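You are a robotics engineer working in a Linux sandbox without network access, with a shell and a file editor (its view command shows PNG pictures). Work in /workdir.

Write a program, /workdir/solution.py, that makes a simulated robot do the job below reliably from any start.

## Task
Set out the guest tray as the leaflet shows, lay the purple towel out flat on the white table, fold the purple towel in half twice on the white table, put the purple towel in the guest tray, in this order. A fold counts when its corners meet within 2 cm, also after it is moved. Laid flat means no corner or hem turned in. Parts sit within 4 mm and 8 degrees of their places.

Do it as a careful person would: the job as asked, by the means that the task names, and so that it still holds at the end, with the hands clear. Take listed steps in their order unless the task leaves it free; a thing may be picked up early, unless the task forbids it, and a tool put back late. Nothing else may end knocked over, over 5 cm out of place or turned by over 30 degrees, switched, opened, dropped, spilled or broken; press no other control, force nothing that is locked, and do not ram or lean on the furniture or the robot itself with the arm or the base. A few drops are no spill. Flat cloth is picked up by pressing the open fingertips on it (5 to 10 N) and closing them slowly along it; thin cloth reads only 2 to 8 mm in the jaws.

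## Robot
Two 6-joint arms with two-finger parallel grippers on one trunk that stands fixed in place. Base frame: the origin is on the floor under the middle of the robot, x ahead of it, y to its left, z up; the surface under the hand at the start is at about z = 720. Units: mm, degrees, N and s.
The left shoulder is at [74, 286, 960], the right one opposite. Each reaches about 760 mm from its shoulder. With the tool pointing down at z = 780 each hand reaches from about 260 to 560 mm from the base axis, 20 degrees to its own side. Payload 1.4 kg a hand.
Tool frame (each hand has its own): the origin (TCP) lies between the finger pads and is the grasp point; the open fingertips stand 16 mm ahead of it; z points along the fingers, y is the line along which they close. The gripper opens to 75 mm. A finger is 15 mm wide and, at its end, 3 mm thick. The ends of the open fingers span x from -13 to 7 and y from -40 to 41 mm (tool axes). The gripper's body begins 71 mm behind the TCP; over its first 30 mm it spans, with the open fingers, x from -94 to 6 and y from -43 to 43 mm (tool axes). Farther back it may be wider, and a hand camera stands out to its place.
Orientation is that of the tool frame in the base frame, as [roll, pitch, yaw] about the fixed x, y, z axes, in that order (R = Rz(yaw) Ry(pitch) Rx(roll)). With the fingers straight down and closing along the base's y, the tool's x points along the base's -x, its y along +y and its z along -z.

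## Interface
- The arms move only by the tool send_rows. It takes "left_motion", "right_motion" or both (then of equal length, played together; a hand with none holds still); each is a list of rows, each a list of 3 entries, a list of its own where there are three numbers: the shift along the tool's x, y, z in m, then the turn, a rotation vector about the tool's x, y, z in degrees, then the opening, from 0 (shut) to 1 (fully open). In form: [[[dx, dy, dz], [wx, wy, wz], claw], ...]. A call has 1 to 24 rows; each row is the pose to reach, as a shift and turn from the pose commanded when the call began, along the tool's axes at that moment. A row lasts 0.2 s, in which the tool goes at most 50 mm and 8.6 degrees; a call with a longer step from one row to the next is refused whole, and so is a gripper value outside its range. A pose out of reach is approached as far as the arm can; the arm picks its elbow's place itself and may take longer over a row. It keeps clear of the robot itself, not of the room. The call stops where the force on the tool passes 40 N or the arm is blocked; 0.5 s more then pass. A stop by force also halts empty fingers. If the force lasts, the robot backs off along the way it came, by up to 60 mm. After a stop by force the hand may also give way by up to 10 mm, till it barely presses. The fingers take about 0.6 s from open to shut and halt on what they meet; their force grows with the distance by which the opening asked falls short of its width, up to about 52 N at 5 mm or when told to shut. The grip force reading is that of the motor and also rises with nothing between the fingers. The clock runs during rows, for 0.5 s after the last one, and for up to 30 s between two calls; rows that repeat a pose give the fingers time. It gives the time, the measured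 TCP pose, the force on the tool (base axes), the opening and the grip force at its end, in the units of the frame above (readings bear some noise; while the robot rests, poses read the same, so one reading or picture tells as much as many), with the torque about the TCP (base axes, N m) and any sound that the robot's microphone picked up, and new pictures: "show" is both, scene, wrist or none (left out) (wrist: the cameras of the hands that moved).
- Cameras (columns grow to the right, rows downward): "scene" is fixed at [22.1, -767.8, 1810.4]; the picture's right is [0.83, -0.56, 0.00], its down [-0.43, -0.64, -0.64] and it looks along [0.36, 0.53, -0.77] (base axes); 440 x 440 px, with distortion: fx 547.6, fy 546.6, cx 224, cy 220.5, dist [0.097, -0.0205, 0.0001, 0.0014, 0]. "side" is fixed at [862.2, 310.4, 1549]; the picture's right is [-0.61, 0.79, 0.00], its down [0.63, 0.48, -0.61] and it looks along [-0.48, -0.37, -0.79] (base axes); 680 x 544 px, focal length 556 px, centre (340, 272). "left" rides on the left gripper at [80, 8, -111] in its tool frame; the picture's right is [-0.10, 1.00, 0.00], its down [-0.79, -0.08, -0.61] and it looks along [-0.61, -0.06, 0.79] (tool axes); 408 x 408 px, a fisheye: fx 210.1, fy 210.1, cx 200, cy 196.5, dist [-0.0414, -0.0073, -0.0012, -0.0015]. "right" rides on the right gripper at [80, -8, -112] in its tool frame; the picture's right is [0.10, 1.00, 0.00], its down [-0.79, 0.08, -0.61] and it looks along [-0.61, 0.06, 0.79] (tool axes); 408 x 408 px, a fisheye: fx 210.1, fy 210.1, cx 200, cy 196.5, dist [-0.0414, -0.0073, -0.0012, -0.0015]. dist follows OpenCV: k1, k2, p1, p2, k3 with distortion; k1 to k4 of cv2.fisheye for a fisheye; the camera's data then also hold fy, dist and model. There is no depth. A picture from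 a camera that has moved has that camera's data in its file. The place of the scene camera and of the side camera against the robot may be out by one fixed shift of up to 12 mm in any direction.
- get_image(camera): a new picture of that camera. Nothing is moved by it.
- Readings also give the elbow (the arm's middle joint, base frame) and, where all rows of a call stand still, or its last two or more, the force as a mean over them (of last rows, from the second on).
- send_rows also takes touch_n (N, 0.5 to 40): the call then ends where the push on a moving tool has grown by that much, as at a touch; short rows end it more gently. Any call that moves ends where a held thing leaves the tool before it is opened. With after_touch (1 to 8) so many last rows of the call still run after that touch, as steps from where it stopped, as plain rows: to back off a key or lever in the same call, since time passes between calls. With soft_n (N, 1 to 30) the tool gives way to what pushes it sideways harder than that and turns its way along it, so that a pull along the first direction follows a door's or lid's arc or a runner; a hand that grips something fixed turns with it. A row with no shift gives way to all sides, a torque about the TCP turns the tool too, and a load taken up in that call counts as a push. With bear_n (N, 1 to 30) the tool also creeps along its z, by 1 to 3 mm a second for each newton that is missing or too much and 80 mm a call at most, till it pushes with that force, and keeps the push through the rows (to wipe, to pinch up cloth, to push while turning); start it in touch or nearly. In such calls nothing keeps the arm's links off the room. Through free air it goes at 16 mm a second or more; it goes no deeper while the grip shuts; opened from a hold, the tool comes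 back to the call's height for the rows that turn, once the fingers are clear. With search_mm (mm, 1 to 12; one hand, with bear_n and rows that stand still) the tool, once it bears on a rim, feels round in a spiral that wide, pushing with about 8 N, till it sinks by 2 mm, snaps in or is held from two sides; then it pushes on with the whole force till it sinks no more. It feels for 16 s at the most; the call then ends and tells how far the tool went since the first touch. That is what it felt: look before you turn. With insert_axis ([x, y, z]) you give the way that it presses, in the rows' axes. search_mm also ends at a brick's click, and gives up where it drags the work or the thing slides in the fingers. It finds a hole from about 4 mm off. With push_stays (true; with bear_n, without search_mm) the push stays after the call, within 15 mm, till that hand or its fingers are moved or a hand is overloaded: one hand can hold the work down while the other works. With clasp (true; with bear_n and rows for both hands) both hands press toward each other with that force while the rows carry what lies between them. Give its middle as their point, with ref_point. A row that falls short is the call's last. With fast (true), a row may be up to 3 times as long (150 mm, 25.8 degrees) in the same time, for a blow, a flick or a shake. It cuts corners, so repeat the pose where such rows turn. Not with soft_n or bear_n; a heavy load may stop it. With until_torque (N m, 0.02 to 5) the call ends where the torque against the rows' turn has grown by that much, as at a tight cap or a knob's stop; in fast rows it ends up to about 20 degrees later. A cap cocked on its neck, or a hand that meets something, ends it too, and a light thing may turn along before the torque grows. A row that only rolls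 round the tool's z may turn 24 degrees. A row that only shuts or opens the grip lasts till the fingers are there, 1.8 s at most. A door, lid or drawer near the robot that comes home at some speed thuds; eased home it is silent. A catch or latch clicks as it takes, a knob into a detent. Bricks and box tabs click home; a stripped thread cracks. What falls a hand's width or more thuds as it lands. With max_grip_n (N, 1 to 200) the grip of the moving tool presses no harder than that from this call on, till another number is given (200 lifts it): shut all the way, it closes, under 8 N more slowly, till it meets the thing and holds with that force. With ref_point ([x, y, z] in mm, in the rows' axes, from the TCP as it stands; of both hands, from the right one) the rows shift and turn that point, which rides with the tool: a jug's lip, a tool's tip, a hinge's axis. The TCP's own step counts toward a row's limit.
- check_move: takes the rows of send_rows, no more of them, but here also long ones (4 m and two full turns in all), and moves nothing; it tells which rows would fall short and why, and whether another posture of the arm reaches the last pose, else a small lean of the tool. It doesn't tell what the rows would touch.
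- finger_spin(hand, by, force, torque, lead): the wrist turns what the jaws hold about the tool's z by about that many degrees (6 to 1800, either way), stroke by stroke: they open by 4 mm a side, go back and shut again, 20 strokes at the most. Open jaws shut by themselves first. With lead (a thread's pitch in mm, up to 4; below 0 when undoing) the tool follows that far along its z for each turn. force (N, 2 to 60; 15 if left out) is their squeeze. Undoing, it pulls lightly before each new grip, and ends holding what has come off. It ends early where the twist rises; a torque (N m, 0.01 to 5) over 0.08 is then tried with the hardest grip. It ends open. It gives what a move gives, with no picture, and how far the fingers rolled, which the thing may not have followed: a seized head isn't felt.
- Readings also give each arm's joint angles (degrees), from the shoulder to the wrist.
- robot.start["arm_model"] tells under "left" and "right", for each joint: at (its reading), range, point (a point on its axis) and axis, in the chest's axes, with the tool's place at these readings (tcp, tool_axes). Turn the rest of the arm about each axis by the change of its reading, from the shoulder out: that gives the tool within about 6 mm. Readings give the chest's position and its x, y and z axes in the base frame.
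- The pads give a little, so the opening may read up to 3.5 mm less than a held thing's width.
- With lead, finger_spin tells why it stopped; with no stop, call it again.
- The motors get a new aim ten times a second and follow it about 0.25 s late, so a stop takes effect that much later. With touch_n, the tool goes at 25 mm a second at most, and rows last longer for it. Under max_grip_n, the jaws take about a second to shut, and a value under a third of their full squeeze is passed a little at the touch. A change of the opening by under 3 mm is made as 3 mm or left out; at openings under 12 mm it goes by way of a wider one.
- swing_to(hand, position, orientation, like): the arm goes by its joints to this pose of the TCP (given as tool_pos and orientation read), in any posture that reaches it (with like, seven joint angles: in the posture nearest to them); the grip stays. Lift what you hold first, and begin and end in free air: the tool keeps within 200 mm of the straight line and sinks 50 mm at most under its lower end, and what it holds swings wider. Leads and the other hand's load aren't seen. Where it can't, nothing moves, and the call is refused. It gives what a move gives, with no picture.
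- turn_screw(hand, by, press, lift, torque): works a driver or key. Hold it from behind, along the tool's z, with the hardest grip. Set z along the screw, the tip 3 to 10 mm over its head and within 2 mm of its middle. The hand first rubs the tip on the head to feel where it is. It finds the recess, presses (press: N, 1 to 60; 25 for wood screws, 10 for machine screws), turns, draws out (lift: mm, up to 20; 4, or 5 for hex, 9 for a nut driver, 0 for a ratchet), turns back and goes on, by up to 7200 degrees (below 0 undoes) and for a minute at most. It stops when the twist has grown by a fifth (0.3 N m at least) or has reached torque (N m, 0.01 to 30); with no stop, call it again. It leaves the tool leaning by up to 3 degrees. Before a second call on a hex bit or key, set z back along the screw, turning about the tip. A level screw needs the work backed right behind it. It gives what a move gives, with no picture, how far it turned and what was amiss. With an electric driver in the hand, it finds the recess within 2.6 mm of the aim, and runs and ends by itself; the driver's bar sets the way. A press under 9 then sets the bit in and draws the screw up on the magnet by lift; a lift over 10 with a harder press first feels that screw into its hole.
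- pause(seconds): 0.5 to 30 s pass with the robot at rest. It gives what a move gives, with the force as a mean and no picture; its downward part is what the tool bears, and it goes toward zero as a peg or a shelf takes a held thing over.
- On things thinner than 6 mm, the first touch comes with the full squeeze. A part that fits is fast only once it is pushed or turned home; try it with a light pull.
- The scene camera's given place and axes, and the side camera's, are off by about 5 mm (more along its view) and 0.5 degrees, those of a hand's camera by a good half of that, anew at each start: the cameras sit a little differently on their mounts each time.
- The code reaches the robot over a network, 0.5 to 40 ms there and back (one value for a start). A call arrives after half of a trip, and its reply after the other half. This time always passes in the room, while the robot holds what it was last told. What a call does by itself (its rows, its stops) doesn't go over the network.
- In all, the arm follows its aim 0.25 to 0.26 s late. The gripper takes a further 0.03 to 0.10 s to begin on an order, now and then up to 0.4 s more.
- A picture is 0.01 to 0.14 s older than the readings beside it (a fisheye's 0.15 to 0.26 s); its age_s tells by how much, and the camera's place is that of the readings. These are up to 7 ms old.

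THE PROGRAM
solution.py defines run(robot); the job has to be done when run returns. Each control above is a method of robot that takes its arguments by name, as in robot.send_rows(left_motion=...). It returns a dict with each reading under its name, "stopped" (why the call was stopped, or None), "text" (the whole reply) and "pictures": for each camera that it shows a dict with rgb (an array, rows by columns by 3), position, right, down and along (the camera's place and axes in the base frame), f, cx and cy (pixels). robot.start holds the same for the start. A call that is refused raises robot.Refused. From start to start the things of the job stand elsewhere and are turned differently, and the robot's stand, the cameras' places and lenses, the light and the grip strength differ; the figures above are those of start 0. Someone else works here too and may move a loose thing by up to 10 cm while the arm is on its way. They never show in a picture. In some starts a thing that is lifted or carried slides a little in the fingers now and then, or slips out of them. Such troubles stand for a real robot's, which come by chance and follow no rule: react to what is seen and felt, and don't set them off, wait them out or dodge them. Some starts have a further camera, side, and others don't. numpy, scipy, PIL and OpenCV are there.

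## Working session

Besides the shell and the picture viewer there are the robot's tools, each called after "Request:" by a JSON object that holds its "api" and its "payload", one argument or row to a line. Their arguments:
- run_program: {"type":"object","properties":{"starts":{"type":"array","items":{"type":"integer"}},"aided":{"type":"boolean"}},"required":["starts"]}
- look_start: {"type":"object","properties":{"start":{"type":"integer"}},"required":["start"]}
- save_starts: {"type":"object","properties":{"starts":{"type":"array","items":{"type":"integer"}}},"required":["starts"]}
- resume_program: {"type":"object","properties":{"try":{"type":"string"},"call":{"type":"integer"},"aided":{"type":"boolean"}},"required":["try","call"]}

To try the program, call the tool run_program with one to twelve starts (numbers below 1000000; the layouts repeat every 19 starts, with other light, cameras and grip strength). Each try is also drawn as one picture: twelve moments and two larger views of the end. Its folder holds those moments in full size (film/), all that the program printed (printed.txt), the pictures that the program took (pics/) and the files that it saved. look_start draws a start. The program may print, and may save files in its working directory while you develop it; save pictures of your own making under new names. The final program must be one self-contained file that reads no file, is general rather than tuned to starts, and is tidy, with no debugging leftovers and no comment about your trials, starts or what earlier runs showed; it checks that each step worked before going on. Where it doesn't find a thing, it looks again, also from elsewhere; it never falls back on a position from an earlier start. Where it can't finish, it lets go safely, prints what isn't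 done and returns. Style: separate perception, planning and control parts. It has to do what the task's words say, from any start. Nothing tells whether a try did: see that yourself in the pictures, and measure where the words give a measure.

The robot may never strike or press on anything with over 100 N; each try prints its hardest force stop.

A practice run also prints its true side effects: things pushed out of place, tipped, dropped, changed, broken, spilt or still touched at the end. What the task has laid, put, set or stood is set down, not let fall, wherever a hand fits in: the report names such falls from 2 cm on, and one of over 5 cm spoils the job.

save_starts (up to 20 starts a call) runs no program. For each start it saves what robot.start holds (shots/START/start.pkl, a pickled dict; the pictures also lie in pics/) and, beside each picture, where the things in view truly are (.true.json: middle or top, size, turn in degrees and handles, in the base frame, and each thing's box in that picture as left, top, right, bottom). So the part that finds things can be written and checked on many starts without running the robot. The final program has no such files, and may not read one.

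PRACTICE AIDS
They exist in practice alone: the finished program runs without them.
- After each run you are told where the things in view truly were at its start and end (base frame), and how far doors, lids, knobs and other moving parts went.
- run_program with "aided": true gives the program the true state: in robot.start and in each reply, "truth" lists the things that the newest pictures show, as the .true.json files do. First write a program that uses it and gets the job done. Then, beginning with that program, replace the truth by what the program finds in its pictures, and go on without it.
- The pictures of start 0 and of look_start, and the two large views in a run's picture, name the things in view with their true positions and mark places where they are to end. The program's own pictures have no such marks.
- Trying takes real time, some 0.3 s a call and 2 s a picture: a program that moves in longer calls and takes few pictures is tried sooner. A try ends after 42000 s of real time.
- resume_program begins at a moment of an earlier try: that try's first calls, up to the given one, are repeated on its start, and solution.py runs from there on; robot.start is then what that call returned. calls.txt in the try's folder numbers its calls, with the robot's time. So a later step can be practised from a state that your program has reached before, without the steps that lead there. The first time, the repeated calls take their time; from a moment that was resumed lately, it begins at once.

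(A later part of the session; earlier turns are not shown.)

Request:
{"api": "run_program", "payload": {
  "starts": [190,191,192,193,194,195,197,199,200,205,206,208],
  "aided": true
}}

```text
start 190: the program ran to its end; ended at 629 s after 395 calls; force stops 0; side effects: none; picture: runs/051_start190/film.png
truly, at the start (base frame, mm): small shampoo bottle middle [465.0, -385.0, 770.0], turned -83.0 degrees; small conditioner bottle middle [530.0, -315.0, 770.0], turned -84.0 degrees; small body wash bottle middle [530.0, -385.0, 770.0], turned -97.0 degrees; small lotion bottle middle [465.0, -315.0, 770.0], turned -97.0 degrees; china soap dish middle [375.0, -323.0, 736.0], turned -88.0 degrees; guest soap middle [290.0, -395.0, 739.0], turned -92.0 degrees; cotton pad jar middle [387.0, -403.0, 756.0], turned -90.0 degrees; wooden jar lid middle [278.0, -320.0, 737.0], turned -88.0 degrees; purple towel middle [584.0, 277.0, 733.0], its own corners [[713.0, 147.0, 727.0], [669.0, 414.0, 723.0], [427.0, 391.0, 725.0], [495.0, 143.0, 723.0]], 53% lying open; white table top [615.0, -260.0, 720.0], turned -90.0 degrees; guest tray top [405.0, -55.0, 734.0], turned -90.0 degrees; green work board middle [395.0, -190.0, 724.0], turned -90.0 degrees; bamboo guest tray middle [405.0, -112.0, 741.0], turned -90.0 degrees; guest tray leaflet middle [755.0, -262.0, 853.0], turned -97.0 degrees
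truly, at the end (base frame, mm): small shampoo bottle middle [500.0, -173.0, 776.0], turned -53.0 degrees; small conditioner bottle middle [436.0, -173.0, 776.0], turned -54.0 degrees; small body wash bottle middle [372.0, -173.0, 776.0], turned -3.0 degrees; small lotion bottle middle [308.0, -173.0, 776.0], turned -92.0 degrees; china soap dish middle [341.0, -227.0, 742.0], turned -90.0 degrees; guest soap middle [340.0, -226.0, 750.0], turned -90.0 degrees; cotton pad jar middle [469.0, -226.0, 762.0], turned -137.0 degrees; wooden jar lid middle [469.0, -226.0, 792.0], turned -161.0 degrees; purple towel middle [410.0, -54.0, 747.0], its own corners [[497.0, 13.0, 761.0], [501.0, 14.0, 737.0], [498.0, 16.0, 742.0], [497.0, 26.0, 748.0]], 26% lying open; white table top [615.0, -260.0, 720.0], turned -90.0 degrees; guest tray top [405.0, -55.0, 734.0], turned -90.0 degrees; green work board middle [395.0, -190.0, 724.0], turned -90.0 degrees; bamboo guest tray middle [405.0, -112.0, 741.0], turned -90.0 degrees; guest tray leaflet middle [755.0, -262.0, 853.0], turned -97.0 degrees
The tray is set out, and the towel lies folded in it.

start 191: the program ran to its end; ended at 759 s after 438 calls; force stops 0; side effects: none; picture: runs/051_start191/film.png
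truly, at the start (base frame, mm): small shampoo bottle middle [420.0, -409.0, 770.0], turned 45.0 degrees; small conditioner bottle middle [495.0, -301.0, 770.0], turned 177.0 degrees; small body wash bottle middle [480.0, -385.0, 770.0], turned -97.0 degrees; small lotion bottle middle [396.0, -299.0, 770.0], turned -4.0 degrees; china soap dish middle [325.0, -323.0, 736.0], turned -88.0 degrees; guest soap middle [240.0, -395.0, 739.0], turned -92.0 degrees; cotton pad jar middle [337.0, -403.0, 756.0], turned -90.0 degrees; wooden jar lid middle [228.0, -320.0, 737.0], turned -88.0 degrees; purple towel middle [547.0, 276.0, 733.0], its own corners [[581.0, 96.0, 727.0], [695.0, 342.0, 723.0], [482.0, 459.0, 725.0], [399.0, 215.0, 723.0]], 54% lying open; white table top [565.0, -260.0, 720.0], turned -90.0 degrees; guest tray top [355.0, -55.0, 734.0], turned -90.0 degrees; bamboo guest tray middle [355.0, -112.0, 741.0], turned -90.0 degrees; green work board middle [345.0, -190.0, 724.0], turned -90.0 degrees; guest tray leaflet middle [648.0, -135.0, 853.0], turned -89.0 degrees
truly, at the end (base frame, mm): small shampoo bottle middle [451.0, -173.0, 776.0], turned -136.0 degrees; small conditioner bottle middle [386.0, -173.0, 776.0], turned 101.0 degrees; small body wash bottle middle [323.0, -173.0, 776.0], turned 117.0 degrees; small lotion bottle middle [258.0, -173.0, 776.0], turned 68.0 degrees; china soap dish middle [292.0, -226.0, 742.0], turned -90.0 degrees; guest soap middle [290.0, -226.0, 750.0], turned -90.0 degrees; cotton pad jar middle [418.0, -225.0, 762.0], turned -146.0 degrees; wooden jar lid middle [417.0, -225.0, 792.0], turned 140.0 degrees; purple towel middle [362.0, -48.0, 749.0], its own corners [[446.0, 29.0, 758.0], [449.0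, 19.0, 737.0], [447.0, 16.0, 743.0], [447.0, 24.0, 749.0]], 24% lying open; white table top [565.0, -260.0, 720.0], turned -90.0 degrees; guest tray top [355.0, -55.0, 734.0], turned -90.0 degrees; green work board middle [345.0, -190.0, 724.0], turned -90.0 degrees; bamboo guest tray middle [355.0, -112.0, 741.0], turned -90.0 degrees; guest tray leaflet middle [648.0, -135.0, 853.0], turned -89.0 degrees
Trying again: the body wash bottle has slipped out of the fingers.
The tray is set out, and the towel lies folded in it.

start 192: the program ran to its end; ended at 681 s after 423 calls; force stops 0; side effects: none; picture: runs/051_start192/film.png
truly, at the start (base frame, mm): small shampoo bottle middle [415.0, -435.0, 770.0], turned -83.0 degrees; small conditioner bottle middle [488.0, -356.0, 770.0], turned -94.0 degrees; small body wash bottle middle [480.0, -435.0, 770.0], turned -97.0 degrees; small lotion bottle middle [415.0, -365.0, 770.0], turned -97.0 degrees; china soap dish middle [325.0, -373.0, 736.0], turned -88.0 degrees; guest soap middle [240.0, -445.0, 739.0], turned -92.0 degrees; cotton pad jar middle [354.0, -460.0, 756.0], turned -68.0 degrees; wooden jar lid middle [228.0, -370.0, 737.0], turned -88.0 degrees; purple towel middle [569.0, 234.0, 733.0], its own corners [[618.0, 57.0, 727.0], [711.0, 312.0, 723.0], [489.0, 411.0, 725.0], [426.0, 160.0, 723.0]], 54% lying open; white table top [565.0, -310.0, 720.0], turned -90.0 degrees; guest tray top [355.0, -105.0, 734.0], turned -90.0 degrees; bamboo guest tray middle [355.0, -162.0, 741.0], turned -90.0 degrees; green work board middle [345.0, -240.0, 724.0], turned -90.0 degrees; guest tray leaflet middle [666.0, -341.0, 853.0], turned -91.0 degrees
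truly, at the end (base frame, mm): small shampoo bottle middle [450.0, -223.0, 776.0], turned 6.0 degrees; small conditioner bottle middle [386.0, -223.0, 776.0], turned -171.0 degrees; small body wash bottle middle [322.0, -223.0, 776.0], turned -32.0 degrees; small lotion bottle middle [259.0, -222.0, 776.0], turned 12.0 degrees; china soap dish middle [291.0, -275.0, 742.0], turned -90.0 degrees; guest soap middle [293.0, -276.0, 750.0], turned -90.0 degrees; cotton pad jar middle [418.0, -276.0, 762.0], turned -115.0 degrees; wooden jar lid middle [418.0, -276.0, 792.0], turned 141.0 degrees; purple towel middle [361.0, -100.0, 746.0], its own corners [[460.0, -48.0, 748.0], [455.0, -41.0, 737.0], [450.0, -36.0, 741.0], [445.0, -31.0, 749.0]], 26% lying open; white table top [565.0, -310.0, 720.0], turned -90.0 degrees; guest tray top [355.0, -105.0, 734.0], turned -90.0 degrees; green work board middle [345.0, -240.0, 724.0], turned -90.0 degrees; bamboo guest tray middle [355.0, -162.0, 741.0], turned -90.0 degrees; guest tray leaflet middle [666.0, -341.0, 853.0], turned -91.0 degrees
The tray is set out, and the towel lies folded in it.

start 193: the program ran to its end; ended at 781 s after 490 calls; force stops 0; side effects: none; picture: runs/051_start193/film.png
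truly, at the start (base frame, mm): small shampoo bottle middle [415.0, -535.0, 770.0], turned -83.0 degrees; small conditioner bottle middle [472.0, -473.0, 770.0], turned -117.0 degrees; small body wash bottle middle [494.0, -548.0, 770.0], turned 58.0 degrees; small lotion bottle middle [415.0, -465.0, 770.0], turned -97.0 degrees; china soap dish middle [325.0, -473.0, 736.0], turned -88.0 degrees; guest soap middle [240.0, -545.0, 739.0], turned -92.0 degrees; cotton pad jar middle [308.0, -548.0, 756.0], turned 90.0 degrees; wooden jar lid middle [228.0, -470.0, 737.0], turned -88.0 degrees; purple towel middle [564.0, 101.0, 733.0], its own corners [[630.0, -70.0, 727.0], [698.0, 193.0, 723.0], [467.0, 269.0, 725.0], [429.0, 14.0, 723.0]], 54% lying open; white table top [565.0, -410.0, 720.0], turned -90.0 degrees; guest tray top [355.0, -205.0, 734.0], turned -90.0 degrees; bamboo guest tray middle [355.0, -262.0, 741.0], turned -90.0 degrees; green work board middle [345.0, -340.0, 724.0], turned -90.0 degrees
truly, at the end (base frame, mm): small shampoo bottle middle [451.0, -322.0, 776.0], turned -81.0 degrees; small conditioner bottle middle [387.0, -322.0, 776.0], turned -169.0 degrees; small body wash bottle middle [323.0, -323.0, 776.0], turned -16.0 degrees; small lotion bottle middle [259.0, -323.0, 776.0], turned -67.0 degrees; china soap dish middle [293.0, -377.0, 742.0], turned -90.0 degrees; guest soap middle [293.0, -376.0, 750.0], turned -90.0 degrees; cotton pad jar middle [420.0, -376.0, 762.0], turned 47.0 degrees; wooden jar lid middle [419.0, -376.0, 792.0], turned -139.0 degrees; purple towel middle [362.0, -192.0, 748.0], its own corners [[457.0, -123.0, 759.0], [457.0, -139.0, 737.0], [454.0, -130.0, 746.0], [454.0, -126.0, 752.0]],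 25% lying open; white table top [565.0, -410.0, 720.0], turned -90.0 degrees; guest tray top [355.0, -205.0, 734.0], turned -90.0 degrees; green work board middle [345.0, -340.0, 724.0], turned -90.0 degrees; bamboo guest tray middle [356.0, -262.0, 741.0], turned -90.0 degrees; guest tray leaflet middle [680.0, -424.0, 853.0], turned -94.0 degrees
Trying again: the lid doesn't go into its place.
The tray is set out, and the towel lies folded in it.

start 194: the program ran to its end; ended at 665 s after 403 calls; force stops 0; side effects: none; picture: runs/051_start194/film.png
truly, at the start (base frame, mm): small shampoo bottle middle [416.0, -413.0, 770.0], turned -79.0 degrees; small conditioner bottle middle [493.0, -369.0, 770.0], turned -118.0 degrees; small body wash bottle middle [480.0, -435.0, 770.0], turned -97.0 degrees; small lotion bottle middle [415.0, -365.0, 770.0], turned -97.0 degrees; china soap dish middle [325.0, -373.0, 736.0], turned -88.0 degrees; guest soap middle [240.0, -445.0, 739.0], turned -92.0 degrees; cotton pad jar middle [337.0, -453.0, 756.0], turned -90.0 degrees; wooden jar lid middle [228.0, -370.0, 737.0], turned -88.0 degrees; purple towel middle [539.0, 226.0, 733.0], its own corners [[567.0, 45.0, 727.0], [689.0, 288.0, 723.0], [479.0, 411.0, 725.0], [389.0, 170.0, 723.0]], 54% lying open; white table top [565.0, -310.0, 720.0], turned -90.0 degrees; guest tray top [355.0, -105.0, 734.0], turned -90.0 degrees; bamboo guest tray middle [355.0, -162.0, 741.0], turned -90.0 degrees; green work board middle [345.0, -240.0, 724.0], turned -90.0 degrees
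truly, at the end (base frame, mm): small shampoo bottle middle [450.0, -223.0, 776.0], turned 100.0 degrees; small conditioner bottle middle [386.0, -223.0, 776.0], turned 162.0 degrees; small body wash bottle middle [323.0, -224.0, 776.0], turned 56.0 degrees; small lotion bottle middle [258.0, -223.0, 776.0], turned -7.0 degrees; china soap dish middle [291.0, -275.0, 742.0], turned -90.0 degrees; guest soap middle [292.0, -276.0, 750.0], turned -90.0 degrees; cotton pad jar middle [420.0, -276.0, 762.0], turned -132.0 degrees; wooden jar lid middle [419.0, -276.0, 792.0], turned 144.0 degrees; purple towel middle [361.0, -93.0, 748.0], its own corners [[444.0, -30.0, 755.0], [447.0, -28.0, 737.0], [448.0, -23.0, 742.0], [447.0, -23.0, 748.0]], 25% lying open; white table top [565.0, -310.0, 720.0], turned -90.0 degrees; guest tray top [355.0, -105.0, 734.0], turned -90.0 degrees; green work board middle [345.0, -240.0, 724.0], turned -90.0 degrees; bamboo guest tray middle [355.0, -162.0, 741.0], turned -90.0 degrees; guest tray leaflet middle [692.0, -210.0, 853.0], turned -85.0 degrees
The tray is set out, and the towel lies folded in it.

start 195: the program ran to its end; ended at 637 s after 394 calls; force stops 0; side effects: none; picture: runs/051_start195/film.png
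truly, at the start (base frame, mm): small shampoo bottle middle [412.0, -472.0, 770.0], turned -106.0 degrees; small conditioner bottle middle [480.0, -415.0, 770.0], turned -84.0 degrees; small body wash bottle middle [480.0, -485.0, 770.0], turned -97.0 degrees; small lotion bottle middle [415.0, -415.0, 770.0], turned -97.0 degrees; china soap dish middle [325.0, -423.0, 736.0], turned -88.0 degrees; guest soap middle [240.0, -495.0, 739.0], turned -92.0 degrees; cotton pad jar middle [337.0, -503.0, 756.0], turned -90.0 degrees; wooden jar lid middle [228.0, -420.0, 737.0], turned -88.0 degrees; purple towel middle [529.0, 171.0, 733.0], its own corners [[549.0, -11.0, 727.0], [681.0, 226.0, 723.0], [477.0, 358.0, 725.0], [376.0, 121.0, 723.0]], 54% lying open; white table top [565.0, -360.0, 720.0], turned -90.0 degrees; guest tray top [355.0, -155.0, 734.0], turned -90.0 degrees; green work board middle [345.0, -290.0, 724.0], turned -90.0 degrees; bamboo guest tray middle [355.0, -212.0, 741.0], turned -90.0 degrees
truly, at the end (base frame, mm): small shampoo bottle middle [451.0, -272.0, 776.0], turned -58.0 degrees; small conditioner bottle middle [386.0, -273.0, 776.0], turned -147.0 degrees; small body wash bottle middle [323.0, -274.0, 776.0], turned 16.0 degrees; small lotion bottle middle [258.0, -273.0, 776.0], turned 5.0 degrees; china soap dish middle [292.0, -325.0, 742.0], turned -90.0 degrees; guest soap middle [290.0, -326.0, 750.0], turned -90.0 degrees; cotton pad jar middle [419.0, -325.0, 762.0], turned -136.0 degrees; wooden jar lid middle [419.0, -325.0, 792.0], turned -110.0 degrees; purple towel middle [365.0, -149.0, 748.0], its own corners [[455.0, -75.0, 759.0], [457.0, -101.0, 737.0], [455.0, -92.0, 740.0], [457.0, -83.0, 746.0]],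 25% lying open; white table top [565.0, -360.0, 720.0], turned -90.0 degrees; guest tray top [355.0, -155.0, 734.0], turned -90.0 degrees; green work board middle [345.0, -290.0, 724.0], turned -90.0 degrees; bamboo guest tray middle [355.0, -212.0, 741.0], turned -90.0 degrees; guest tray leaflet middle [673.0, -268.0, 853.0], turned -99.0 degrees
The tray is set out, and the towel lies folded in it.

start 197: the program ran to its end; ended at 676 s after 408 calls; force stops 0; side effects: none; picture: runs/051_start197/film.png
truly, at the start (base frame, mm): small shampoo bottle middle [402.0, -365.0, 770.0], turned -173.0 degrees; small conditioner bottle middle [480.0, -265.0, 770.0], turned -84.0 degrees; small body wash bottle middle [480.0, -335.0, 770.0], turned -97.0 degrees; small lotion bottle middle [415.0, -265.0, 770.0], turned -97.0 degrees; china soap dish middle [325.0, -273.0, 736.0], turned -88.0 degrees; guest soap middle [240.0, -345.0, 739.0], turned -92.0 degrees; cotton pad jar middle [337.0, -353.0, 756.0], turned -90.0 degrees; wooden jar lid middle [228.0, -270.0, 737.0], turned -88.0 degrees; purple towel middle [464.0, 329.0, 733.0], its own corners [[498.0, 149.0, 727.0], [612.0, 396.0, 723.0], [398.0, 512.0, 725.0], [316.0, 268.0, 723.0]], 54% lying open; white table top [565.0, -210.0, 720.0], turned -90.0 degrees; guest tray top [355.0, -5.0, 734.0], turned -90.0 degrees; bamboo guest tray middle [355.0, -62.0, 741.0], turned -90.0 degrees; green work board middle [345.0, -140.0, 724.0], turned -90.0 degrees; guest tray leaflet middle [671.0, -221.0, 853.0], turned -104.0 degrees
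truly, at the end (base frame, mm): small shampoo bottle middle [451.0, -123.0, 776.0], turned -98.0 degrees; small conditioner bottle middle [386.0, -124.0, 776.0], turned -53.0 degrees; small body wash bottle middle [322.0, -123.0, 776.0], turned 51.0 degrees; small lotion bottle middle [259.0, -124.0, 776.0], turned -19.0 degrees; china soap dish middle [292.0, -177.0, 742.0], turned 90.0 degrees; guest soap middle [291.0, -176.0, 750.0], turned 90.0 degrees; cotton pad jar middle [419.0, -176.0, 762.0], turned -155.0 degrees; wooden jar lid middle [419.0, -176.0, 792.0], turned 144.0 degrees; purple towel middle [362.0, 0.0, 747.0], its own corners [[446.0, 72.0, 755.0], [453.0, 70.0, 737.0], [447.0, 76.0, 742.0], [447.0, 75.0, 749.0]], 26% lying open; white table top [565.0, -210.0, 720.0], turned -90.0 degrees; guest tray top [355.0, -5.0, 734.0], turned -90.0 degrees; green work board middle [345.0, -140.0, 724.0], turned -90.0 degrees; bamboo guest tray middle [355.0, -62.0, 741.0], turned -90.0 degrees; guest tray leaflet middle [671.0, -221.0, 853.0], turned -104.0 degrees
The tray is set out, and the towel lies folded in it.

start 199: the program ran to its end; ended at 680 s after 408 calls; force stops 0; side effects: none; picture: runs/051_start199/film.png
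truly, at the start (base frame, mm): small shampoo bottle middle [515.0, -335.0, 770.0], turned -83.0 degrees; small conditioner bottle middle [580.0, -265.0, 770.0], turned -84.0 degrees; small body wash bottle middle [580.0, -335.0, 770.0], turned -97.0 degrees; small lotion bottle middle [515.0, -265.0, 770.0], turned -97.0 degrees; china soap dish middle [425.0, -273.0, 736.0], turned -88.0 degrees; guest soap middle [367.0, -366.0, 739.0], turned 102.0 degrees; cotton pad jar middle [437.0, -353.0, 756.0], turned -90.0 degrees; wooden jar lid middle [328.0, -270.0, 737.0], turned -88.0 degrees; purple towel middle [586.0, 359.0, 733.0], its own corners [[662.0, 192.0, 727.0], [714.0, 458.0, 723.0], [479.0, 522.0, 725.0], [456.0, 265.0, 723.0]], 54% lying open; white table top [665.0, -210.0, 720.0], turned -90.0 degrees; guest tray top [455.0, -5.0, 734.0], turned -90.0 degrees; bamboo guest tray middle [455.0, -62.0, 741.0], turned -90.0 degrees; green work board middle [445.0, -140.0, 724.0], turned -90.0 degrees
truly, at the end (base frame, mm): small shampoo bottle middle [551.0, -123.0, 776.0], turned -48.0 degrees; small conditioner bottle middle [487.0, -124.0, 776.0], turned 4.0 degrees; small body wash bottle middle [422.0, -123.0, 776.0], turned -25.0 degrees; small lotion bottle middle [358.0, -123.0, 776.0], turned 57.0 degrees; china soap dish middle [390.0, -177.0, 742.0], turned 90.0 degrees; guest soap middle [390.0, -176.0, 750.0], turned -91.0 degrees; cotton pad jar middle [518.0, -176.0, 762.0], turned -165.0 degrees; wooden jar lid middle [517.0, -176.0, 792.0], turned 175.0 degrees; purple towel middle [466.0, -4.0, 747.0], its own corners [[551.0, 62.0, 756.0], [558.0, 68.0, 737.0], [550.0, 74.0, 742.0], [549.0, 74.0, 751.0]], 25% lying open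; white table top [665.0, -210.0, 720.0], turned -90.0 degrees; guest tray top [455.0, -5.0, 734.0], turned -90.0 degrees; green work board middle [445.0, -140.0, 724.0], turned -90.0 degrees; bamboo guest tray middle [455.0, -62.0, 741.0], turned -90.0 degrees; guest tray leaflet middle [742.0, -105.0, 853.0], turned -89.0 degrees
The tray is set out, and the towel lies folded in it.

start 200: the program ran to its end; ended at 673 s after 420 calls; force stops 0; side effects: none; picture: runs/051_start200/film.png
truly, at the start (base frame, mm): small shampoo bottle middle [421.0, -505.0, 770.0], turned -33.0 degrees; small conditioner bottle middle [480.0, -415.0, 770.0], turned -84.0 degrees; small body wash bottle middle [480.0, -485.0, 770.0], turned -97.0 degrees; small lotion bottle middle [415.0, -415.0, 770.0], turned -97.0 degrees; china soap dish middle [325.0, -423.0, 736.0], turned -88.0 degrees; guest soap middle [240.0, -495.0, 739.0], turned -92.0 degrees; cotton pad jar middle [337.0, -503.0, 756.0], turned -90.0 degrees; wooden jar lid middle [228.0, -420.0, 737.0], turned -88.0 degrees; purple towel middle [490.0, 188.0, 733.0], its own corners [[517.0, 7.0, 727.0], [640.0, 249.0, 723.0], [431.0, 374.0, 725.0], [339.0, 132.0, 723.0]], 54% lying open; white table top [565.0, -360.0, 720.0], turned -90.0 degrees; guest tray top [355.0, -155.0, 734.0], turned -90.0 degrees; bamboo guest tray middle [355.0, -212.0, 741.0], turned -90.0 degrees; green work board middle [345.0, -290.0, 724.0], turned -90.0 degrees
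truly, at the end (base frame, mm): small shampoo bottle middle [451.0, -273.0, 776.0], turned -4.0 degrees; small conditioner bottle middle [386.0, -273.0, 776.0], turned -49.0 degrees; small body wash bottle middle [323.0, -273.0, 776.0], turned 17.0 degrees; small lotion bottle middle [258.0, -273.0, 776.0], turned -81.0 degrees; china soap dish middle [292.0, -325.0, 742.0], turned -90.0 degrees; guest soap middle [290.0, -325.0, 750.0], turned -89.0 degrees; cotton pad jar middle [418.0, -325.0, 762.0], turned -152.0 degrees; wooden jar lid middle [418.0, -325.0, 792.0], turned 149.0 degrees; purple towel middle [362.0, -146.0, 748.0], its own corners [[447.0, -75.0, 756.0], [453.0, -88.0, 737.0], [439.0, -80.0, 742.0], [442.0, -77.0, 747.0]], 24% lying open; white table top [565.0, -360.0, 720.0], turned -90.0 degrees; guest tray top [355.0, -155.0, 734.0], turned -90.0 degrees; green work board middle [345.0, -290.0, 724.0], turned -90.0 degrees; bamboo guest tray middle [355.0, -212.0, 741.0], turned -90.0 degrees; guest tray leaflet middle [639.0, -300.0, 853.0], turned -88.0 degrees
The tray is set out, and the towel lies folded in it.

start 205: the program ran to its end; ended at 644 s after 398 calls; force stops 0; side effects: none; picture: runs/051_start205/film.png
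truly, at the start (base frame, mm): small shampoo bottle middle [465.0, -485.0, 770.0], turned -83.0 degrees; small conditioner bottle middle [536.0, -403.0, 770.0], turned 105.0 degrees; small body wash bottle middle [531.0, -505.0, 770.0], turned 138.0 degrees; small lotion bottle middle [448.0, -434.0, 770.0], turned -6.0 degrees; china soap dish middle [375.0, -423.0, 736.0], turned -88.0 degrees; guest soap middle [290.0, -495.0, 739.0], turned -92.0 degrees; cotton pad jar middle [387.0, -503.0, 756.0], turned -90.0 degrees; wooden jar lid middle [278.0, -420.0, 737.0], turned -88.0 degrees; purple towel middle [588.0, 177.0, 733.0], its own corners [[658.0, 8.0, 727.0], [719.0, 272.0, 723.0], [486.0, 343.0, 725.0], [455.0, 87.0, 723.0]], 54% lying open; white table top [615.0, -360.0, 720.0], turned -90.0 degrees; guest tray top [405.0, -155.0, 734.0], turned -90.0 degrees; bamboo guest tray middle [405.0, -212.0, 741.0], turned -90.0 degrees; green work board middle [395.0, -290.0, 724.0], turned -90.0 degrees
truly, at the end (base frame, mm): small shampoo bottle middle [501.0, -272.0, 776.0], turned -126.0 degrees; small conditioner bottle middle [437.0, -273.0, 776.0], turned 106.0 degrees; small body wash bottle middle [373.0, -273.0, 776.0], turned -137.0 degrees; small lotion bottle middle [308.0, -273.0, 776.0], turned 17.0 degrees; china soap dish middle [342.0, -327.0, 742.0], turned -90.0 degrees; guest soap middle [345.0, -325.0, 750.0], turned -89.0 degrees; cotton pad jar middle [468.0, -325.0, 762.0], turned -131.0 degrees; wooden jar lid middle [468.0, -325.0, 792.0], turned -142.0 degrees; purple towel middle [412.0, -144.0, 749.0], its own corners [[496.0, -75.0, 759.0], [501.0, -75.0, 737.0], [494.0, -69.0, 740.0], [499.0, -78.0, 750.0]], 25%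 lying open; white table top [615.0, -360.0, 720.0], turned -90.0 degrees; guest tray top [405.0, -155.0, 734.0], turned -90.0 degrees; green work board middle [395.0, -290.0, 724.0], turned -90.0 degrees; bamboo guest tray middle [405.0, -212.0, 741.0], turned -90.0 degrees; guest tray leaflet middle [736.0, -354.0, 853.0], turned -75.0 degrees
The tray is set out, and the towel lies folded in it.

start 206: the program ran to its end; ended at 644 s after 397 calls; force stops 0; side effects: none; picture: runs/051_start206/film.png
truly, at the start (base frame, mm): small shampoo bottle middle [415.0, -335.0, 770.0], turned -83.0 degrees; small conditioner bottle middle [494.0, -282.0, 770.0], turned -4.0 degrees; small body wash bottle middle [480.0, -335.0, 770.0], turned -97.0 degrees; small lotion bottle middle [415.0, -265.0, 770.0], turned -97.0 degrees; china soap dish middle [325.0, -273.0, 736.0], turned -88.0 degrees; guest soap middle [240.0, -345.0, 739.0], turned -92.0 degrees; cotton pad jar middle [337.0, -353.0, 756.0], turned -90.0 degrees; wooden jar lid middle [228.0, -270.0, 737.0], turned -88.0 degrees; purple towel middle [537.0, 313.0, 733.0], its own corners [[638.0, 160.0, 727.0], [647.0, 431.0, 723.0], [405.0, 456.0, 725.0], [424.0, 199.0, 723.0]], 55% lying open; white table top [565.0, -210.0, 720.0], turned -90.0 degrees; guest tray top [355.0, -5.0, 734.0], turned -90.0 degrees; bamboo guest tray middle [355.0, -62.0, 741.0], turned -90.0 degrees; green work board middle [345.0, -140.0, 724.0], turned -90.0 degrees
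truly, at the end (base frame, mm): small shampoo bottle middle [450.0, -123.0, 776.0], turned 1.0 degrees; small conditioner bottle middle [387.0, -124.0, 776.0], turned -1.0 degrees; small body wash bottle middle [322.0, -123.0, 776.0], turned -39.0 degrees; small lotion bottle middle [259.0, -124.0, 776.0], turned -11.0 degrees; china soap dish middle [291.0, -177.0, 742.0], turned 90.0 degrees; guest soap middle [294.0, -174.0, 750.0], turned 90.0 degrees; cotton pad jar middle [418.0, -175.0, 762.0], turned -165.0 degrees; wooden jar lid middle [419.0, -175.0, 792.0], turned 125.0 degrees; purple towel middle [360.0, -3.0, 747.0], its own corners [[449.0, 62.0, 764.0], [451.0, 64.0, 737.0], [450.0, 70.0, 743.0], [449.0, 76.0, 752.0]], 26% lying open; white table top [565.0, -210.0, 720.0], turned -90.0 degrees; guest tray top [355.0, -5.0, 734.0], turned -90.0 degrees; green work board middle [345.0, -140.0, 724.0], turned -90.0 degrees; bamboo guest tray middle [355.0, -62.0, 741.0], turned -90.0 degrees; guest tray leaflet middle [700.0, -156.0, 853.0], turned -93.0 degrees
The tray is set out, and the towel lies folded in it.

start 208: the program ran to its end; ended at 645 s after 399 calls; force stops 0; side effects: none; picture: runs/051_start208/film.png
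truly, at the start (base frame, mm): small shampoo bottle middle [428.0, -343.0, 770.0], turned 45.0 degrees; small conditioner bottle middle [480.0, -265.0, 770.0], turned -84.0 degrees; small body wash bottle middle [491.0, -368.0, 770.0], turned 47.0 degrees; small lotion bottle middle [415.0, -265.0, 770.0], turned -97.0 degrees; china soap dish middle [325.0, -273.0, 736.0], turned -88.0 degrees; guest soap middle [272.0, -354.0, 739.0], turned -6.0 degrees; cotton pad jar middle [337.0, -353.0, 756.0], turned -90.0 degrees; wooden jar lid middle [228.0, -270.0, 737.0], turned -88.0 degrees; purple towel middle [481.0, 336.0, 733.0], its own corners [[573.0, 177.0, 727.0], [598.0, 447.0, 723.0], [358.0, 486.0, 725.0], [362.0, 228.0, 723.0]], 53% lying open; white table top [565.0, -210.0, 720.0], turned -90.0 degrees; guest tray top [355.0, -5.0, 734.0], turned -90.0 degrees; green work board middle [345.0, -140.0, 724.0], turned -90.0 degrees; bamboo guest tray middle [355.0, -62.0, 741.0], turned -90.0 degrees; guest tray leaflet middle [646.0, -248.0, 853.0], turned -88.0 degrees
truly, at the end (base frame, mm): small shampoo bottle middle [451.0, -123.0, 776.0], turned 133.0 degrees; small conditioner bottle middle [386.0, -122.0, 776.0], turned -76.0 degrees; small body wash bottle middle [323.0, -123.0, 776.0], turned 143.0 degrees; small lotion bottle middle [258.0, -123.0, 776.0], turned -17.0 degrees; china soap dish middle [292.0, -177.0, 742.0], turned -90.0 degrees; guest soap middle [290.0, -178.0, 750.0], turned -90.0 degrees; cotton pad jar middle [419.0, -175.0, 762.0], turned -165.0 degrees; wooden jar lid middle [419.0, -175.0, 792.0], turned 123.0 degrees; purple towel middle [361.0, -1.0, 747.0], its own corners [[453.0, 56.0, 757.0], [457.0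, 64.0, 737.0], [452.0, 67.0, 742.0], [451.0, 71.0, 754.0]], 26% lying open; white table top [565.0, -210.0, 720.0], turned -90.0 degrees; guest tray top [355.0, -5.0, 734.0], turned -90.0 degrees; green work board middle [345.0, -140.0, 724.0], turned -90.0 degrees; bamboo guest tray middle [355.0, -62.0, 741.0], turned -90.0 degrees; guest tray leaflet middle [646.0, -248.0, 853.0], turned -88.0 degrees
The tray is set out, and the towel lies folded in it.
```

```bash
cd /workdir; python t45.py 051; python t118.py 051; python t119.py 051; grep -E "TROUBLE|STOPPED|CRASH|stopped in" runs/051_*/out.txt | cut -c1-170
```

```text
(u hemward, v outward, z) bottom to top
190 w8.1/3.1 1:[3,-4,7|1,10,14] w7.8/8.8 F[3,0,5|1,5,13|-5,-6,24]=13 S[2,0,6|-3,6,11|-5,-7,24]=13 w10.1/8.8 E[-3,2,5|-4,12,11|-4,-1,24]=13
191 w3.7/5.4 1:[6,-8,5|2,20,13] w6.8/8.8 F[5,-4,5|4,-2,12|4,-2,23]=6 S[5,-2,5|1,1,12|0,2,23]=6 w10.2/12.2 E[-2,-3,6|-2,5,12|-3,10,21]=13
192 w4.2/2.8 1:[-1,-2,6|-3,9,16] w8.3/8.0 F[0,0,6|-2,3,11|3,-17,23]=21 S[-1,0,6|-2,3,11|-3,-16,22]=19 w13.7/11.0 E[-5,5,4|-10,10,12|5,-7,11]=23
193 w8.3/2.9 1:[5,-6,5|0,15,14] w8.6/8.3 F[4,-3,5|-1,3,11|1,3,20]=8 S[2,-4,6|0,-2,12|2,-3,19]=4 w11.9/10.4 E[-3,9,9|-3,13,15|0,16,22]=16
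194 w7.8/3.0 1:[4,-2,4|1,13,14] w7.3/8.1 F[3,0,5|1,-1,11|-1,-15,21]=16 S[2,2,5|0,0,11|-3,-12,21]=15 w12.2/10.8 E[1,5,5|0,5,11|-3,-2,18]=8
195 w4.0/3.0 1:[4,-6,5|3,21,14] w7.6/8.4 F[3,-1,5|4,5,10|-2,8,25]=10 S[2,-2,5|4,4,11|-1,9,22]=11 w11.4/9.2 E[-2,9,3|0,18,9|-2,26,22]=26
197 w3.9/3.2 1:[-3,-3,6|1,13,11] w7.3/8.3 F[-5,3,5|0,0,15|-1,-7,23]=11 S[-6,2,5|-4,1,14|0,-5,26]=9 w8.5/12.7 E[-6,6,5|-6,5,12|-7,2,18]=8
199 w7.8/8.3 1:[3,-3,5|-1,9,16] w8.0/8.7 F[1,1,5|-1,2,15|0,-12,23]=14 S[0,2,6|-3,3,14|2,-10,21]=14 w8.8/11.2 E[-8,6,5|-9,6,14|-7,-6,19]=12
200 w4.0/3.2 1:[0,-5,6|-2,20,12] w7.7/8.5 F[-1,1,6|1,0,12|-2,2,20]=4 S[-2,2,6|-1,3,12|-2,4,18]=4 w11.7/12.4 E[-14,8,5|-11,11,10|-6,13,19]=16
205 w7.5/7.5 1:[1,-6,6|-4,16,14] w7.8/8.0 F[-1,2,6|1,-8,12|1,-16,23]=18 S[-2,4,5|-2,-7,12|0,-16,26]=20 w11.0/12.0 E[-7,6,3|-2,-3,13|-5,0,22]=10
206 w4.2/5.3 1:[2,-1,5|2,15,11] w7.2/8.0 F[2,2,6|3,5,13|4,-13,21]=18 S[0,3,6|-2,7,13|5,-8,20]=17 w10.3/10.3 E[-1,6,6|-2,12,15|-2,-2,27]=14
208 w5.1/3.0 1:[-5,-1,7|-1,11,12] w6.9/8.3 F[-6,4,6|-5,8,16|-4,-12,24]=20 S[-7,3,6|-9,8,15|-2,-10,23]=19 w11.4/11.7 E[-5,3,5|-6,7,17|-4,-8,20]=15
051 190 b 11 u  1 in 36 bite 49 z 731 F 10 w [7.8] c0 [ 25  17 -11] c3 [ 17  -2 -43] | c0  -6 c3   5 S 22 top 767
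051 191 b 19 u  1 in 35 bite 48 z 728 F 13 w [6.8] c0 [ 23   9 -13] c3 [ 13   1 -39] | c0  -2 c3  -2 S 19 top 766
051 192 b  9 u -3 in 36 bite 45 z 729 F 11 w [8.3] c0 [22 18 -9] c3 [ 12  -4 -42] | c0 -17 c3   3 S 29 top 763
051 193 b 14 u -2 in 35 bite 50 z 729 F 10 w [8.6] c0 [ 21   8 -17] c3 [ 11  -1 -40] | c0   3 c3   3 S 14 top 762
051 194 b 13 u  2 in 38 bite 44 z 731 F  9 w [7.3] c0 [ 22  14 -15] c3 [ 18  -5 -42] | c0 -15 c3  -1 S 27 top 767
051 195 b 20 u  3 in 33 bite 50 z 727 F 14 w [7.6] c0 [ 24   8 -11] c3 [ 15  -2 -43] | c0   8 c3   5 S 17 top 760
051 197 b 13 u  1 in 33 bite 46 z 726 F 13 w [7.3] c0 [ 23  14 -10] c3 [ 10   3 -42] | c0  -7 c3   0 S 20 top 764
051 199 b  8 u -1 in 35 bite 50 z 728 F  8 w [8.0] c0 [24 19 -9] c3 [ 15   4 -42] | c0 -12 c3   2 S 22 top 759
051 200 b 19 u -2 in 33 bite 49 z 728 F 11 w [7.7] c0 [ 23   6 -10] c3 [ 12   1 -39] | c0   2 c3   0 S 17 top 763
051 205 b 15 u -3 in 36 bite 48 z 730 F  9 w [7.8] c0 [28 15 -9] c3 [ 14  -3 -39] | c0 -16 c3  -8 S 23 top 761
051 206 b 14 u  0 in 35 bite 47 z 728 F 10 w [7.2] c0 [ 18  15 -16] c3 [ 14   1 -42] | c0 -13 c3   5 S 32 top 763
051 208 b 10 u -1 in 35 bite 46 z 729 F 12 w [6.9] c0 [ 21  17 -11] c3 [ 11   3 -41] | c0 -12 c3   8 S 30 top 770
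051 190 L u[2 -1 -7] v[0 7 -6] outline[-15 6] tip[-22 -34] z728 F11 >[-45 -34] z732 F9 w8.8 peel 0 u[-33 -36 -46 -66] z[52 62 82 83]
051 191 L u[4 1 0] v[-3 1 2] outline[1 -1] tip[-24 -41] z723 F10 >[-41 -41] z725 F10 w12.2 peel 0 u[-39 -39 -33 -52] z[46 58 68 95]
051 192 R u[-1 -3 1] v[0 2 -16] outline[-19 1] tip[-22 -42] z730 F8 >[-37 -39] z734 F9 w13.7 peel 0 u[-26 -29 -38 -40] z[60 72 88 98]
051 193 R u[3 1 3] v[-3 -2 -2] outline[1 -3] tip[-22 -45] z731 F9 >[-34 -42] z732 F8 w11.9 peel 0 u[-29 -27 -29 -28] z[61 72 81 88]
051 194 R u[1 0 1] v[3 0 -12] outline[-3 -11] tip[-18 -52] z732 F8 >[-34 -46] z733 F9 w12.2 peel 0 u[-17 -17 -20 -38] z[59 66 76 103]
051 195 R u[2 3 -3] v[-1 5 9] outline[2 8] tip[-20 -37] z730 F11 >[-33 -29] z730 F8 w11.4 peel 0 u[-40 -36 -28 -45] z[54 64 72 104]
051 197 L u[-5 -4 -1] v[3 2 -5] outline[2 -3] tip[-26 -43] z724 F10 >[-46 -44] z727 F10 w12.7 peel 0 u[-37 -34 -49 -59] z[45 59 81 87]
051 199 L u[0 -2 0] v[2 4 -10] outline[-14 4] tip[-23 -36] z727 F10 >[-47 -36] z733 F9 w11.2 peel 0 u[-45 -41 -50 -52] z[50 60 85 95]
051 200 R u[-2 -1 -3] v[2 3 4] outline[1 3] tip[-29 -39] z730 F12 >[-42 -35] z732 F11 w11.7 peel 0 u[-31 -36 -36 -52] z[54 61 71 101]
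051 205 R u[-3 0 4] v[3 -7 -15] outline[-3 -12] tip[-19 -54] z730 F10 >[-34 -50] z733 F12 w11.0 peel 0 u[-14 -17 -38 -47] z[55 62 92 108]
051 206 L u[1 0 3] v[3 7 -9] outline[-14 5] tip[-16 -36] z726 F6 >[-41 -35] z732 F8 w10.3 peel 0 u[-40 -31 -47 -46] z[56 61 87 96]
051 208 L u[-6 -7 -5] v[5 10 -9] outline[-19 6] tip[-23 -35] z725 F7 >[-44 -36] z730 F8 w11.7 peel 0 u[-46 -43 -55 -53] z[51 60 88 94]
runs/051_start191/out.txt:   #83 t=163.8 stopped in row 4 (right hand): the held thing left the tool; the commanded pose is now the 
runs/051_start191/out.txt:#83 t=164 w=557 TROUBLE the body wash bottle has slipped out of the fingers
runs/051_start193/out.txt:#297 t=469 w=1635 TROUBLE the lid doesn't go into its place
```

```bash
cd /workdir; for s in 193 195 194 190; do echo == $s; sed -n '/TOWEL STACKED/,/TOWEL END/p' runs/051_start$s/out.txt | cut -c1-210 | sed 's/ w=[0-9]*//'; done
```

```text
== 193
#457 t=724 TOWEL STACKED [[463, 107, 742], [461, 110, 723], [463, 106, 729], [461, 108, 735]] sides [19  7  6  7] top 758.0 open 0.26
#461 t=733 hems [461,107] -3.5 TRUE [[463,107,742],[461,110,723],[463,106,729],[461,108,735]] 0.26
#464 t=737 touched [429,72,731] [0,1,5] | [273,118,730] [-2,3,13] |
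#465 t=738 pressed [428,72,731] [2,0,9] | [273,119,730] [-2,2,12] |
#466 t=741 pinched [417,79,732] [-1,-2,8] 11.9 | [297,109,732] [-3,2,16] 10.4 |
#469 t=745 peeled 0 11.9 TRUE [[425,84,808],[425,90,781],[425,82,792],[424,85,801]] 0.18
#470 t=745 held [397,57,781] 11.9 [288,93,784] 9.7 [0,1,-1] [1,1,-1] TRUE [[425,84,808],[425,90,781],[425,82,792],[424,85,801]] 0.18
#473 t=751 over [423,-275,877] 11.5 [305,-273,879] 9.7 [2,0,1] [-2,0,0] TRUE [[438,-232,903],[439,-232,869],[442,-239,882],[439,-234,892]] 0.19
#475 t=755 down [426,-174,755] 11.5 [305,-182,760] 9.7 [2,-2,0] [-2,1,1] TRUE [[441,-127,768],[441,-135,737],[444,-140,750],[442,-132,760]] 0.2
#476 t=757 touched [426,-174,747] [-2,-2,6] | [304,-179,754] [-1,0,5] |
#477 t=758 pressed [426,-174,747] [-2,0,5] | [303,-178,753] [0,0,4] |
#478 t=760 spread [448,-174,743] [-3,0,6] | [287,-175,747] [1,-1,3] |
#483 t=769 TOWEL END [[466, -123, 759], [466, -139, 737], [463, -130, 746], [463, -126, 752]] sides [27 13  7  8] top 777.0 open 0.25
== 195
#362 t=582 TOWEL STACKED [[470, 134, 745], [471, 125, 723], [473, 123, 728], [475, 129, 734]] sides [23  5  8 13] top 751.0 open 0.26
#366 t=591 hems [475,132] -5.2 TRUE [[470,134,745],[471,125,723],[473,123,728],[475,129,734]] 0.26
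#369 t=595 touched [442,96,730] [1,0,4] | [279,137,730] [-2,2,11] |
#370 t=596 pressed [443,94,730] [-2,-3,11] | [278,137,729] [-2,1,12] |
#371 t=598 pinched [432,105,730] [0,-1,8] 11.4 | [305,123,733] [-2,0,13] 9.2 |
#374 t=602 peeled 0 11.2 TRUE [[423,117,824],[426,109,774],[429,105,784],[437,105,792]] 0.19
#375 t=602 held [409,78,777] 11.2 [299,113,786] 9.0 [0,0,-1] [2,1,-1] TRUE [[423,117,824],[426,109,774],[429,105,784],[437,105,792]] 0.19
#377 t=608 over [417,-225,879] 10.8 [295,-223,880] 8.8 [0,2,-1] [-2,0,0] TRUE [[420,-170,911],[427,-192,865],[430,-192,875],[437,-188,886]] 0.19
#379 t=612 down [415,-126,756] 10.8 [291,-131,759] 8.8 [2,-2,0] [-2,-1,1] TRUE [[410,-68,775],[422,-101,737],[425,-96,744],[432,-89,752]] 0.19
#380 t=613 touched [416,-124,750] [-4,-2,8] | [292,-129,753] [-1,1,6] |
#381 t=614 pressed [416,-125,750] [-1,0,5] | [292,-129,753] [0,-1,6] |
#382 t=616 spread [438,-125,743] [-2,-1,4] | [275,-123,746] [1,-2,4] |
#387 t=625 TOWEL END [[455, -74, 759], [457, -100, 737], [455, -91, 740], [457, -82, 746]] sides [34  9 11 15] top 772.0 open 0.25
== 194
#372 t=612 TOWEL STACKED [[467, 148, 744], [470, 160, 723], [472, 162, 728], [470, 160, 734]] sides [24  5  6 15] top 752.0 open 0.27
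#376 t=620 hems [464,151] 2.3 TRUE [[467,148,744],[470,160,723],[472,162,728],[470,160,734]] 0.27
#378 t=623 touched [437,116,733] [-3,-2,3] | [278,169,729] [-3,2,13] |
#379 t=624 pressed [437,116,732] [0,0,8] | [277,169,729] [-1,1,11] |
#380 t=627 pinched [424,126,733] [0,-2,9] 12.2 | [305,156,731] [-2,2,12] 10.8 |
#383 t=630 peeled 0 11.9 TRUE [[420,129,823],[442,128,779],[443,131,786],[439,129,796]] 0.19
#384 t=630 held [402,100,782] 11.9 [293,141,785] 10.5 [2,0,-2] [1,1,-1] TRUE [[420,129,823],[442,128,779],[443,131,786],[439,129,796]] 0.19
#386 t=636 over [422,-178,877] 11.9 [301,-172,879] 10.5 [0,2,0] [0,0,1] TRUE [[425,-132,914],[450,-136,867],[450,-133,875],[447,-135,883]] 0.2
#388 t=640 down [422,-77,757] 11.9 [301,-83,756] 10.5 [1,-2,0] [-2,-2,0] TRUE [[425,-27,777],[447,-38,737],[449,-37,744],[445,-38,752]] 0.2
#389 t=642 touched [422,-76,750] [-2,-2,6] | [301,-82,751] [-1,0,6] |
#390 t=642 pressed [422,-76,750] [-1,-1,5] | [301,-81,752] [1,-1,4] |
#391 t=645 spread [437,-78,743] [-2,0,5] | [285,-74,746] [2,-1,2] |
#396 t=653 TOWEL END [[450, -32, 755], [453, -30, 737], [454, -25, 742], [453, -25, 748]] sides [18  7  6 10] top 779.0 open 0.25
== 190
#363 t=576 TOWEL STACKED [[457, 259, 747], [462, 266, 723], [464, 266, 729], [459, 272, 734]] sides [25  6  9 18] top 753.0 open 0.27
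#367 t=584 hems [446,269] 11.9 TRUE [[457,259,747],[462,266,723],[464,266,729],[459,272,734]] 0.27
#370 t=587 touched [286,182,735] [0,-2,8] | [449,227,729] [0,0,3] |
#371 t=588 pressed [286,181,734] [0,0,9] | [449,228,728] [1,0,11] |
#372 t=591 pinched [311,191,738] [-2,-3,10] 10.1 | [426,222,732] [-2,1,9] 8.8 |
#375 t=594 peeled 0 8.6 TRUE [[402,235,803],[439,222,772],[433,234,782],[418,253,802]] 0.19
#376 t=594 held [315,165,784] 9.9 [423,201,783] 8.6 [2,-1,-1] [2,2,0] TRUE [[402,235,803],[439,222,772],[433,234,782],[418,253,802]] 0.19
#378 t=600 over [355,-123,879] 9.9 [472,-128,882] 8.6 [-3,2,-1] [2,0,-1] TRUE [[455,-85,896],[494,-108,873],[489,-95,882],[475,-71,898]] 0.19
#380 t=604 down [362,-29,758] 9.9 [483,-37,761] 8.6 [-1,0,0] [-1,-1,1] TRUE [[469,-3,789],[505,-19,756],[501,-9,768],[490,11,791]] 0.21
#381 t=605 touched [360,-28,751] [0,-1,8] | [481,-32,751] [0,0,5] |
#382 t=606 pressed [359,-28,752] [1,-2,6] | [481,-32,751] [-1,0,4] |
#383 t=608 spread [337,-31,744] [3,0,3] | [493,-29,745] [-1,0,4] |
#388 t=617 TOWEL END [[507, 9, 761], [511, 10, 737], [508, 12, 742], [507, 22, 748]] sides [24  6 11 18] top 773.0 open 0.26
```

```bash
cd /workdir; for s in 205 206 192 195; do echo == $s; sed -n '/plan soap [hd][^i]/,/check/p' runs/051_start$s/out.txt | cut -c1-190 | sed 's/ w=[0-9]*//' | grep -v watch | head -24; done
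```

```text
== 205
#153 t=268 plan soap hand -91 0 75.0 to [352,-328,739] 0 0
#157 t=276   lost soap 43 100
#158 t=276 plan soap hand -92 24 69.0 to [352,-328,739] 0 0
#160 t=280   lost jar 40 184
#162 t=282   lost jar 43 167
#166 t=287 shut 61.5 [-6,6,2] | err [-1,-1,-1] seat [-20,-174,-11] tilt 0
   #168 t=287.9  ['right hand would fall short:row 11, 12, 13 (row 11: joint 6 at its end (1 is at the shoulder); sho']
#168 t=288   reach t: row 11,12,13 (row 11: joint 6 at its end (1 is at the shoulder); short by 8.0 mm and 153.0 degrees; another posture of 
#171 t=294   load 65 69 [85,0,276] bias [0,0,0] | err [0,0,0] seat [2,1,40] tilt 0
#172 t=296   ease [0,0,-2,-3,1,1]
#173 t=296   load 54 66 [82,-1,281] bias [0,0,0] | err [0,0,0] seat [0,-1,15] tilt 1
#174 t=298   ease [5,-6,3,1,-3,-3]
#175 t=300   ease [-7,0,-11,2,3,0]
#176 t=301   ease [4,-1,2,-3,-2,-2]
#177 t=303 down 2.8 [-20,-1] [0,0,-1]
#178 t=304 down 2.4 [-26,8] [0,-1,0]
#179 t=306 down 2.8 [-26,6] [-1,0,0]
#180 t=307 down -0.6 [-2,5] [-1,0,4]
#181 t=308 open 74.8 | err [-1,-2,0] seat [4,1,0] tilt 0
#183 t=310   seat soap [19,-4,-6] 0.3 0
#183 t=310 check 31 34 | err [-1,-2,0] seat [4,1,0] tilt 0
== 206
#154 t=267 plan soap hand 88 0 75.0 to [289,-175,739] 0 0
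#162 t=280 shut 61.6 [-3,3,4] | err [-1,-1,0] seat [-52,-169,-11] tilt 0
#167 t=293   load 94 95 [-14,0,317] bias [-2,5,-4] | err [1,-1,-1] seat [-2,-3,37] tilt 1
#168 t=295   ease [-13,3,-10,2,-1,3]
#169 t=295   load 62 85 [-14,0,318] bias [0,2,-3] | err [1,-1,-1] seat [-2,1,16] tilt 1
#170 t=297   ease [14,8,7,0,1,-2]
#171 t=298   ease [0,-2,-3,1,-1,3]
#172 t=300 down 1.8 [-30,-11] [0,-1,1]
#173 t=301 down 1.1 [-43,-19] [-1,-1,0]
#174 t=302 down 1.7 [-25,-14] [-1,0,0]
#175 t=304 down -1.0 [-12,-12] [0,0,5]
#176 t=305 open 74.5 | err [0,0,-1] seat [3,1,0] tilt 0
#178 t=306   seat soap [37,-6,-26] 0.5 0
#178 t=306 check 65 65 | err [0,0,-1] seat [3,1,0] tilt 0
== 192
#158 t=276 plan soap hand -91 0 75.0 to [281,-278,739] 0 0
#167 t=290 shut 61.4 [-5,12,12] | err [0,-2,0] seat [-50,-169,-11] tilt 0
#171 t=297   load 91 96 [6,0,285] bias [-1,2,-4] | err [0,-1,-1] seat [2,0,38] tilt 1
#172 t=299   ease [-25,-1,1,-1,3,5]
#173 t=299   load 56 89 [8,-2,281] bias [3,5,1] | err [0,-1,-1] seat [-3,0,17] tilt 1
#174 t=301   ease [6,5,15,-2,-4,-1]
#175 t=303   ease [-3,-2,-23,-1,-1,-1]
#176 t=304 down 1.6 [-21,-1] [0,1,0]
#177 t=305 down 2.8 [-12,-1] [-2,0,-1]
#178 t=309 down -0.7 [9,2] [2,-1,5]
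#179 t=310 open 74.5 | err [2,1,0] seat [2,0,0] tilt 0
#181 t=312   seat soap [30,-13,-22] 0.6 0
#181 t=312 check 69 69 | err [2,1,0] seat [2,0,0] tilt 0
== 195
#162 t=279 plan soap hand -91 0 75.0 to [291,-326,739] 0 0
#168 t=290 shut 61.6 [11,-4,20] | err [0,-2,-1] seat [-51,-169,-11] tilt 0
#172 t=297   load 87 90 [-14,-1,285] bias [0,4,-2] | err [1,0,-1] seat [-2,0,41] tilt 0
#173 t=299   ease [6,1,-12,-1,4,-2]
#174 t=299   load 56 85 [-4,-1,266] bias [1,1,-1] | err [1,1,1] seat [0,0,15] tilt 1
#175 t=301   ease [7,11,-12,-2,-1,-2]
#176 t=302   ease [19,4,10,-1,-5,2]
#177 t=304   ease [-6,-9,-6,1,1,-1]
#178 t=305   ease [-19,2,-15,1,4,-1]
#179 t=307 down 4.0 [0,6] [0,0,0]
#180 t=308 down 1.0 [-8,6] [-1,0,5]
#181 t=309 open 74.4 | err [1,0,1] seat [-1,0,0] tilt 0
#183 t=311   seat soap [-7,-14,-24] 2.0 -1
#183 t=311 check 69 69 | err [1,0,1] seat [-1,0,0] tilt 0
```

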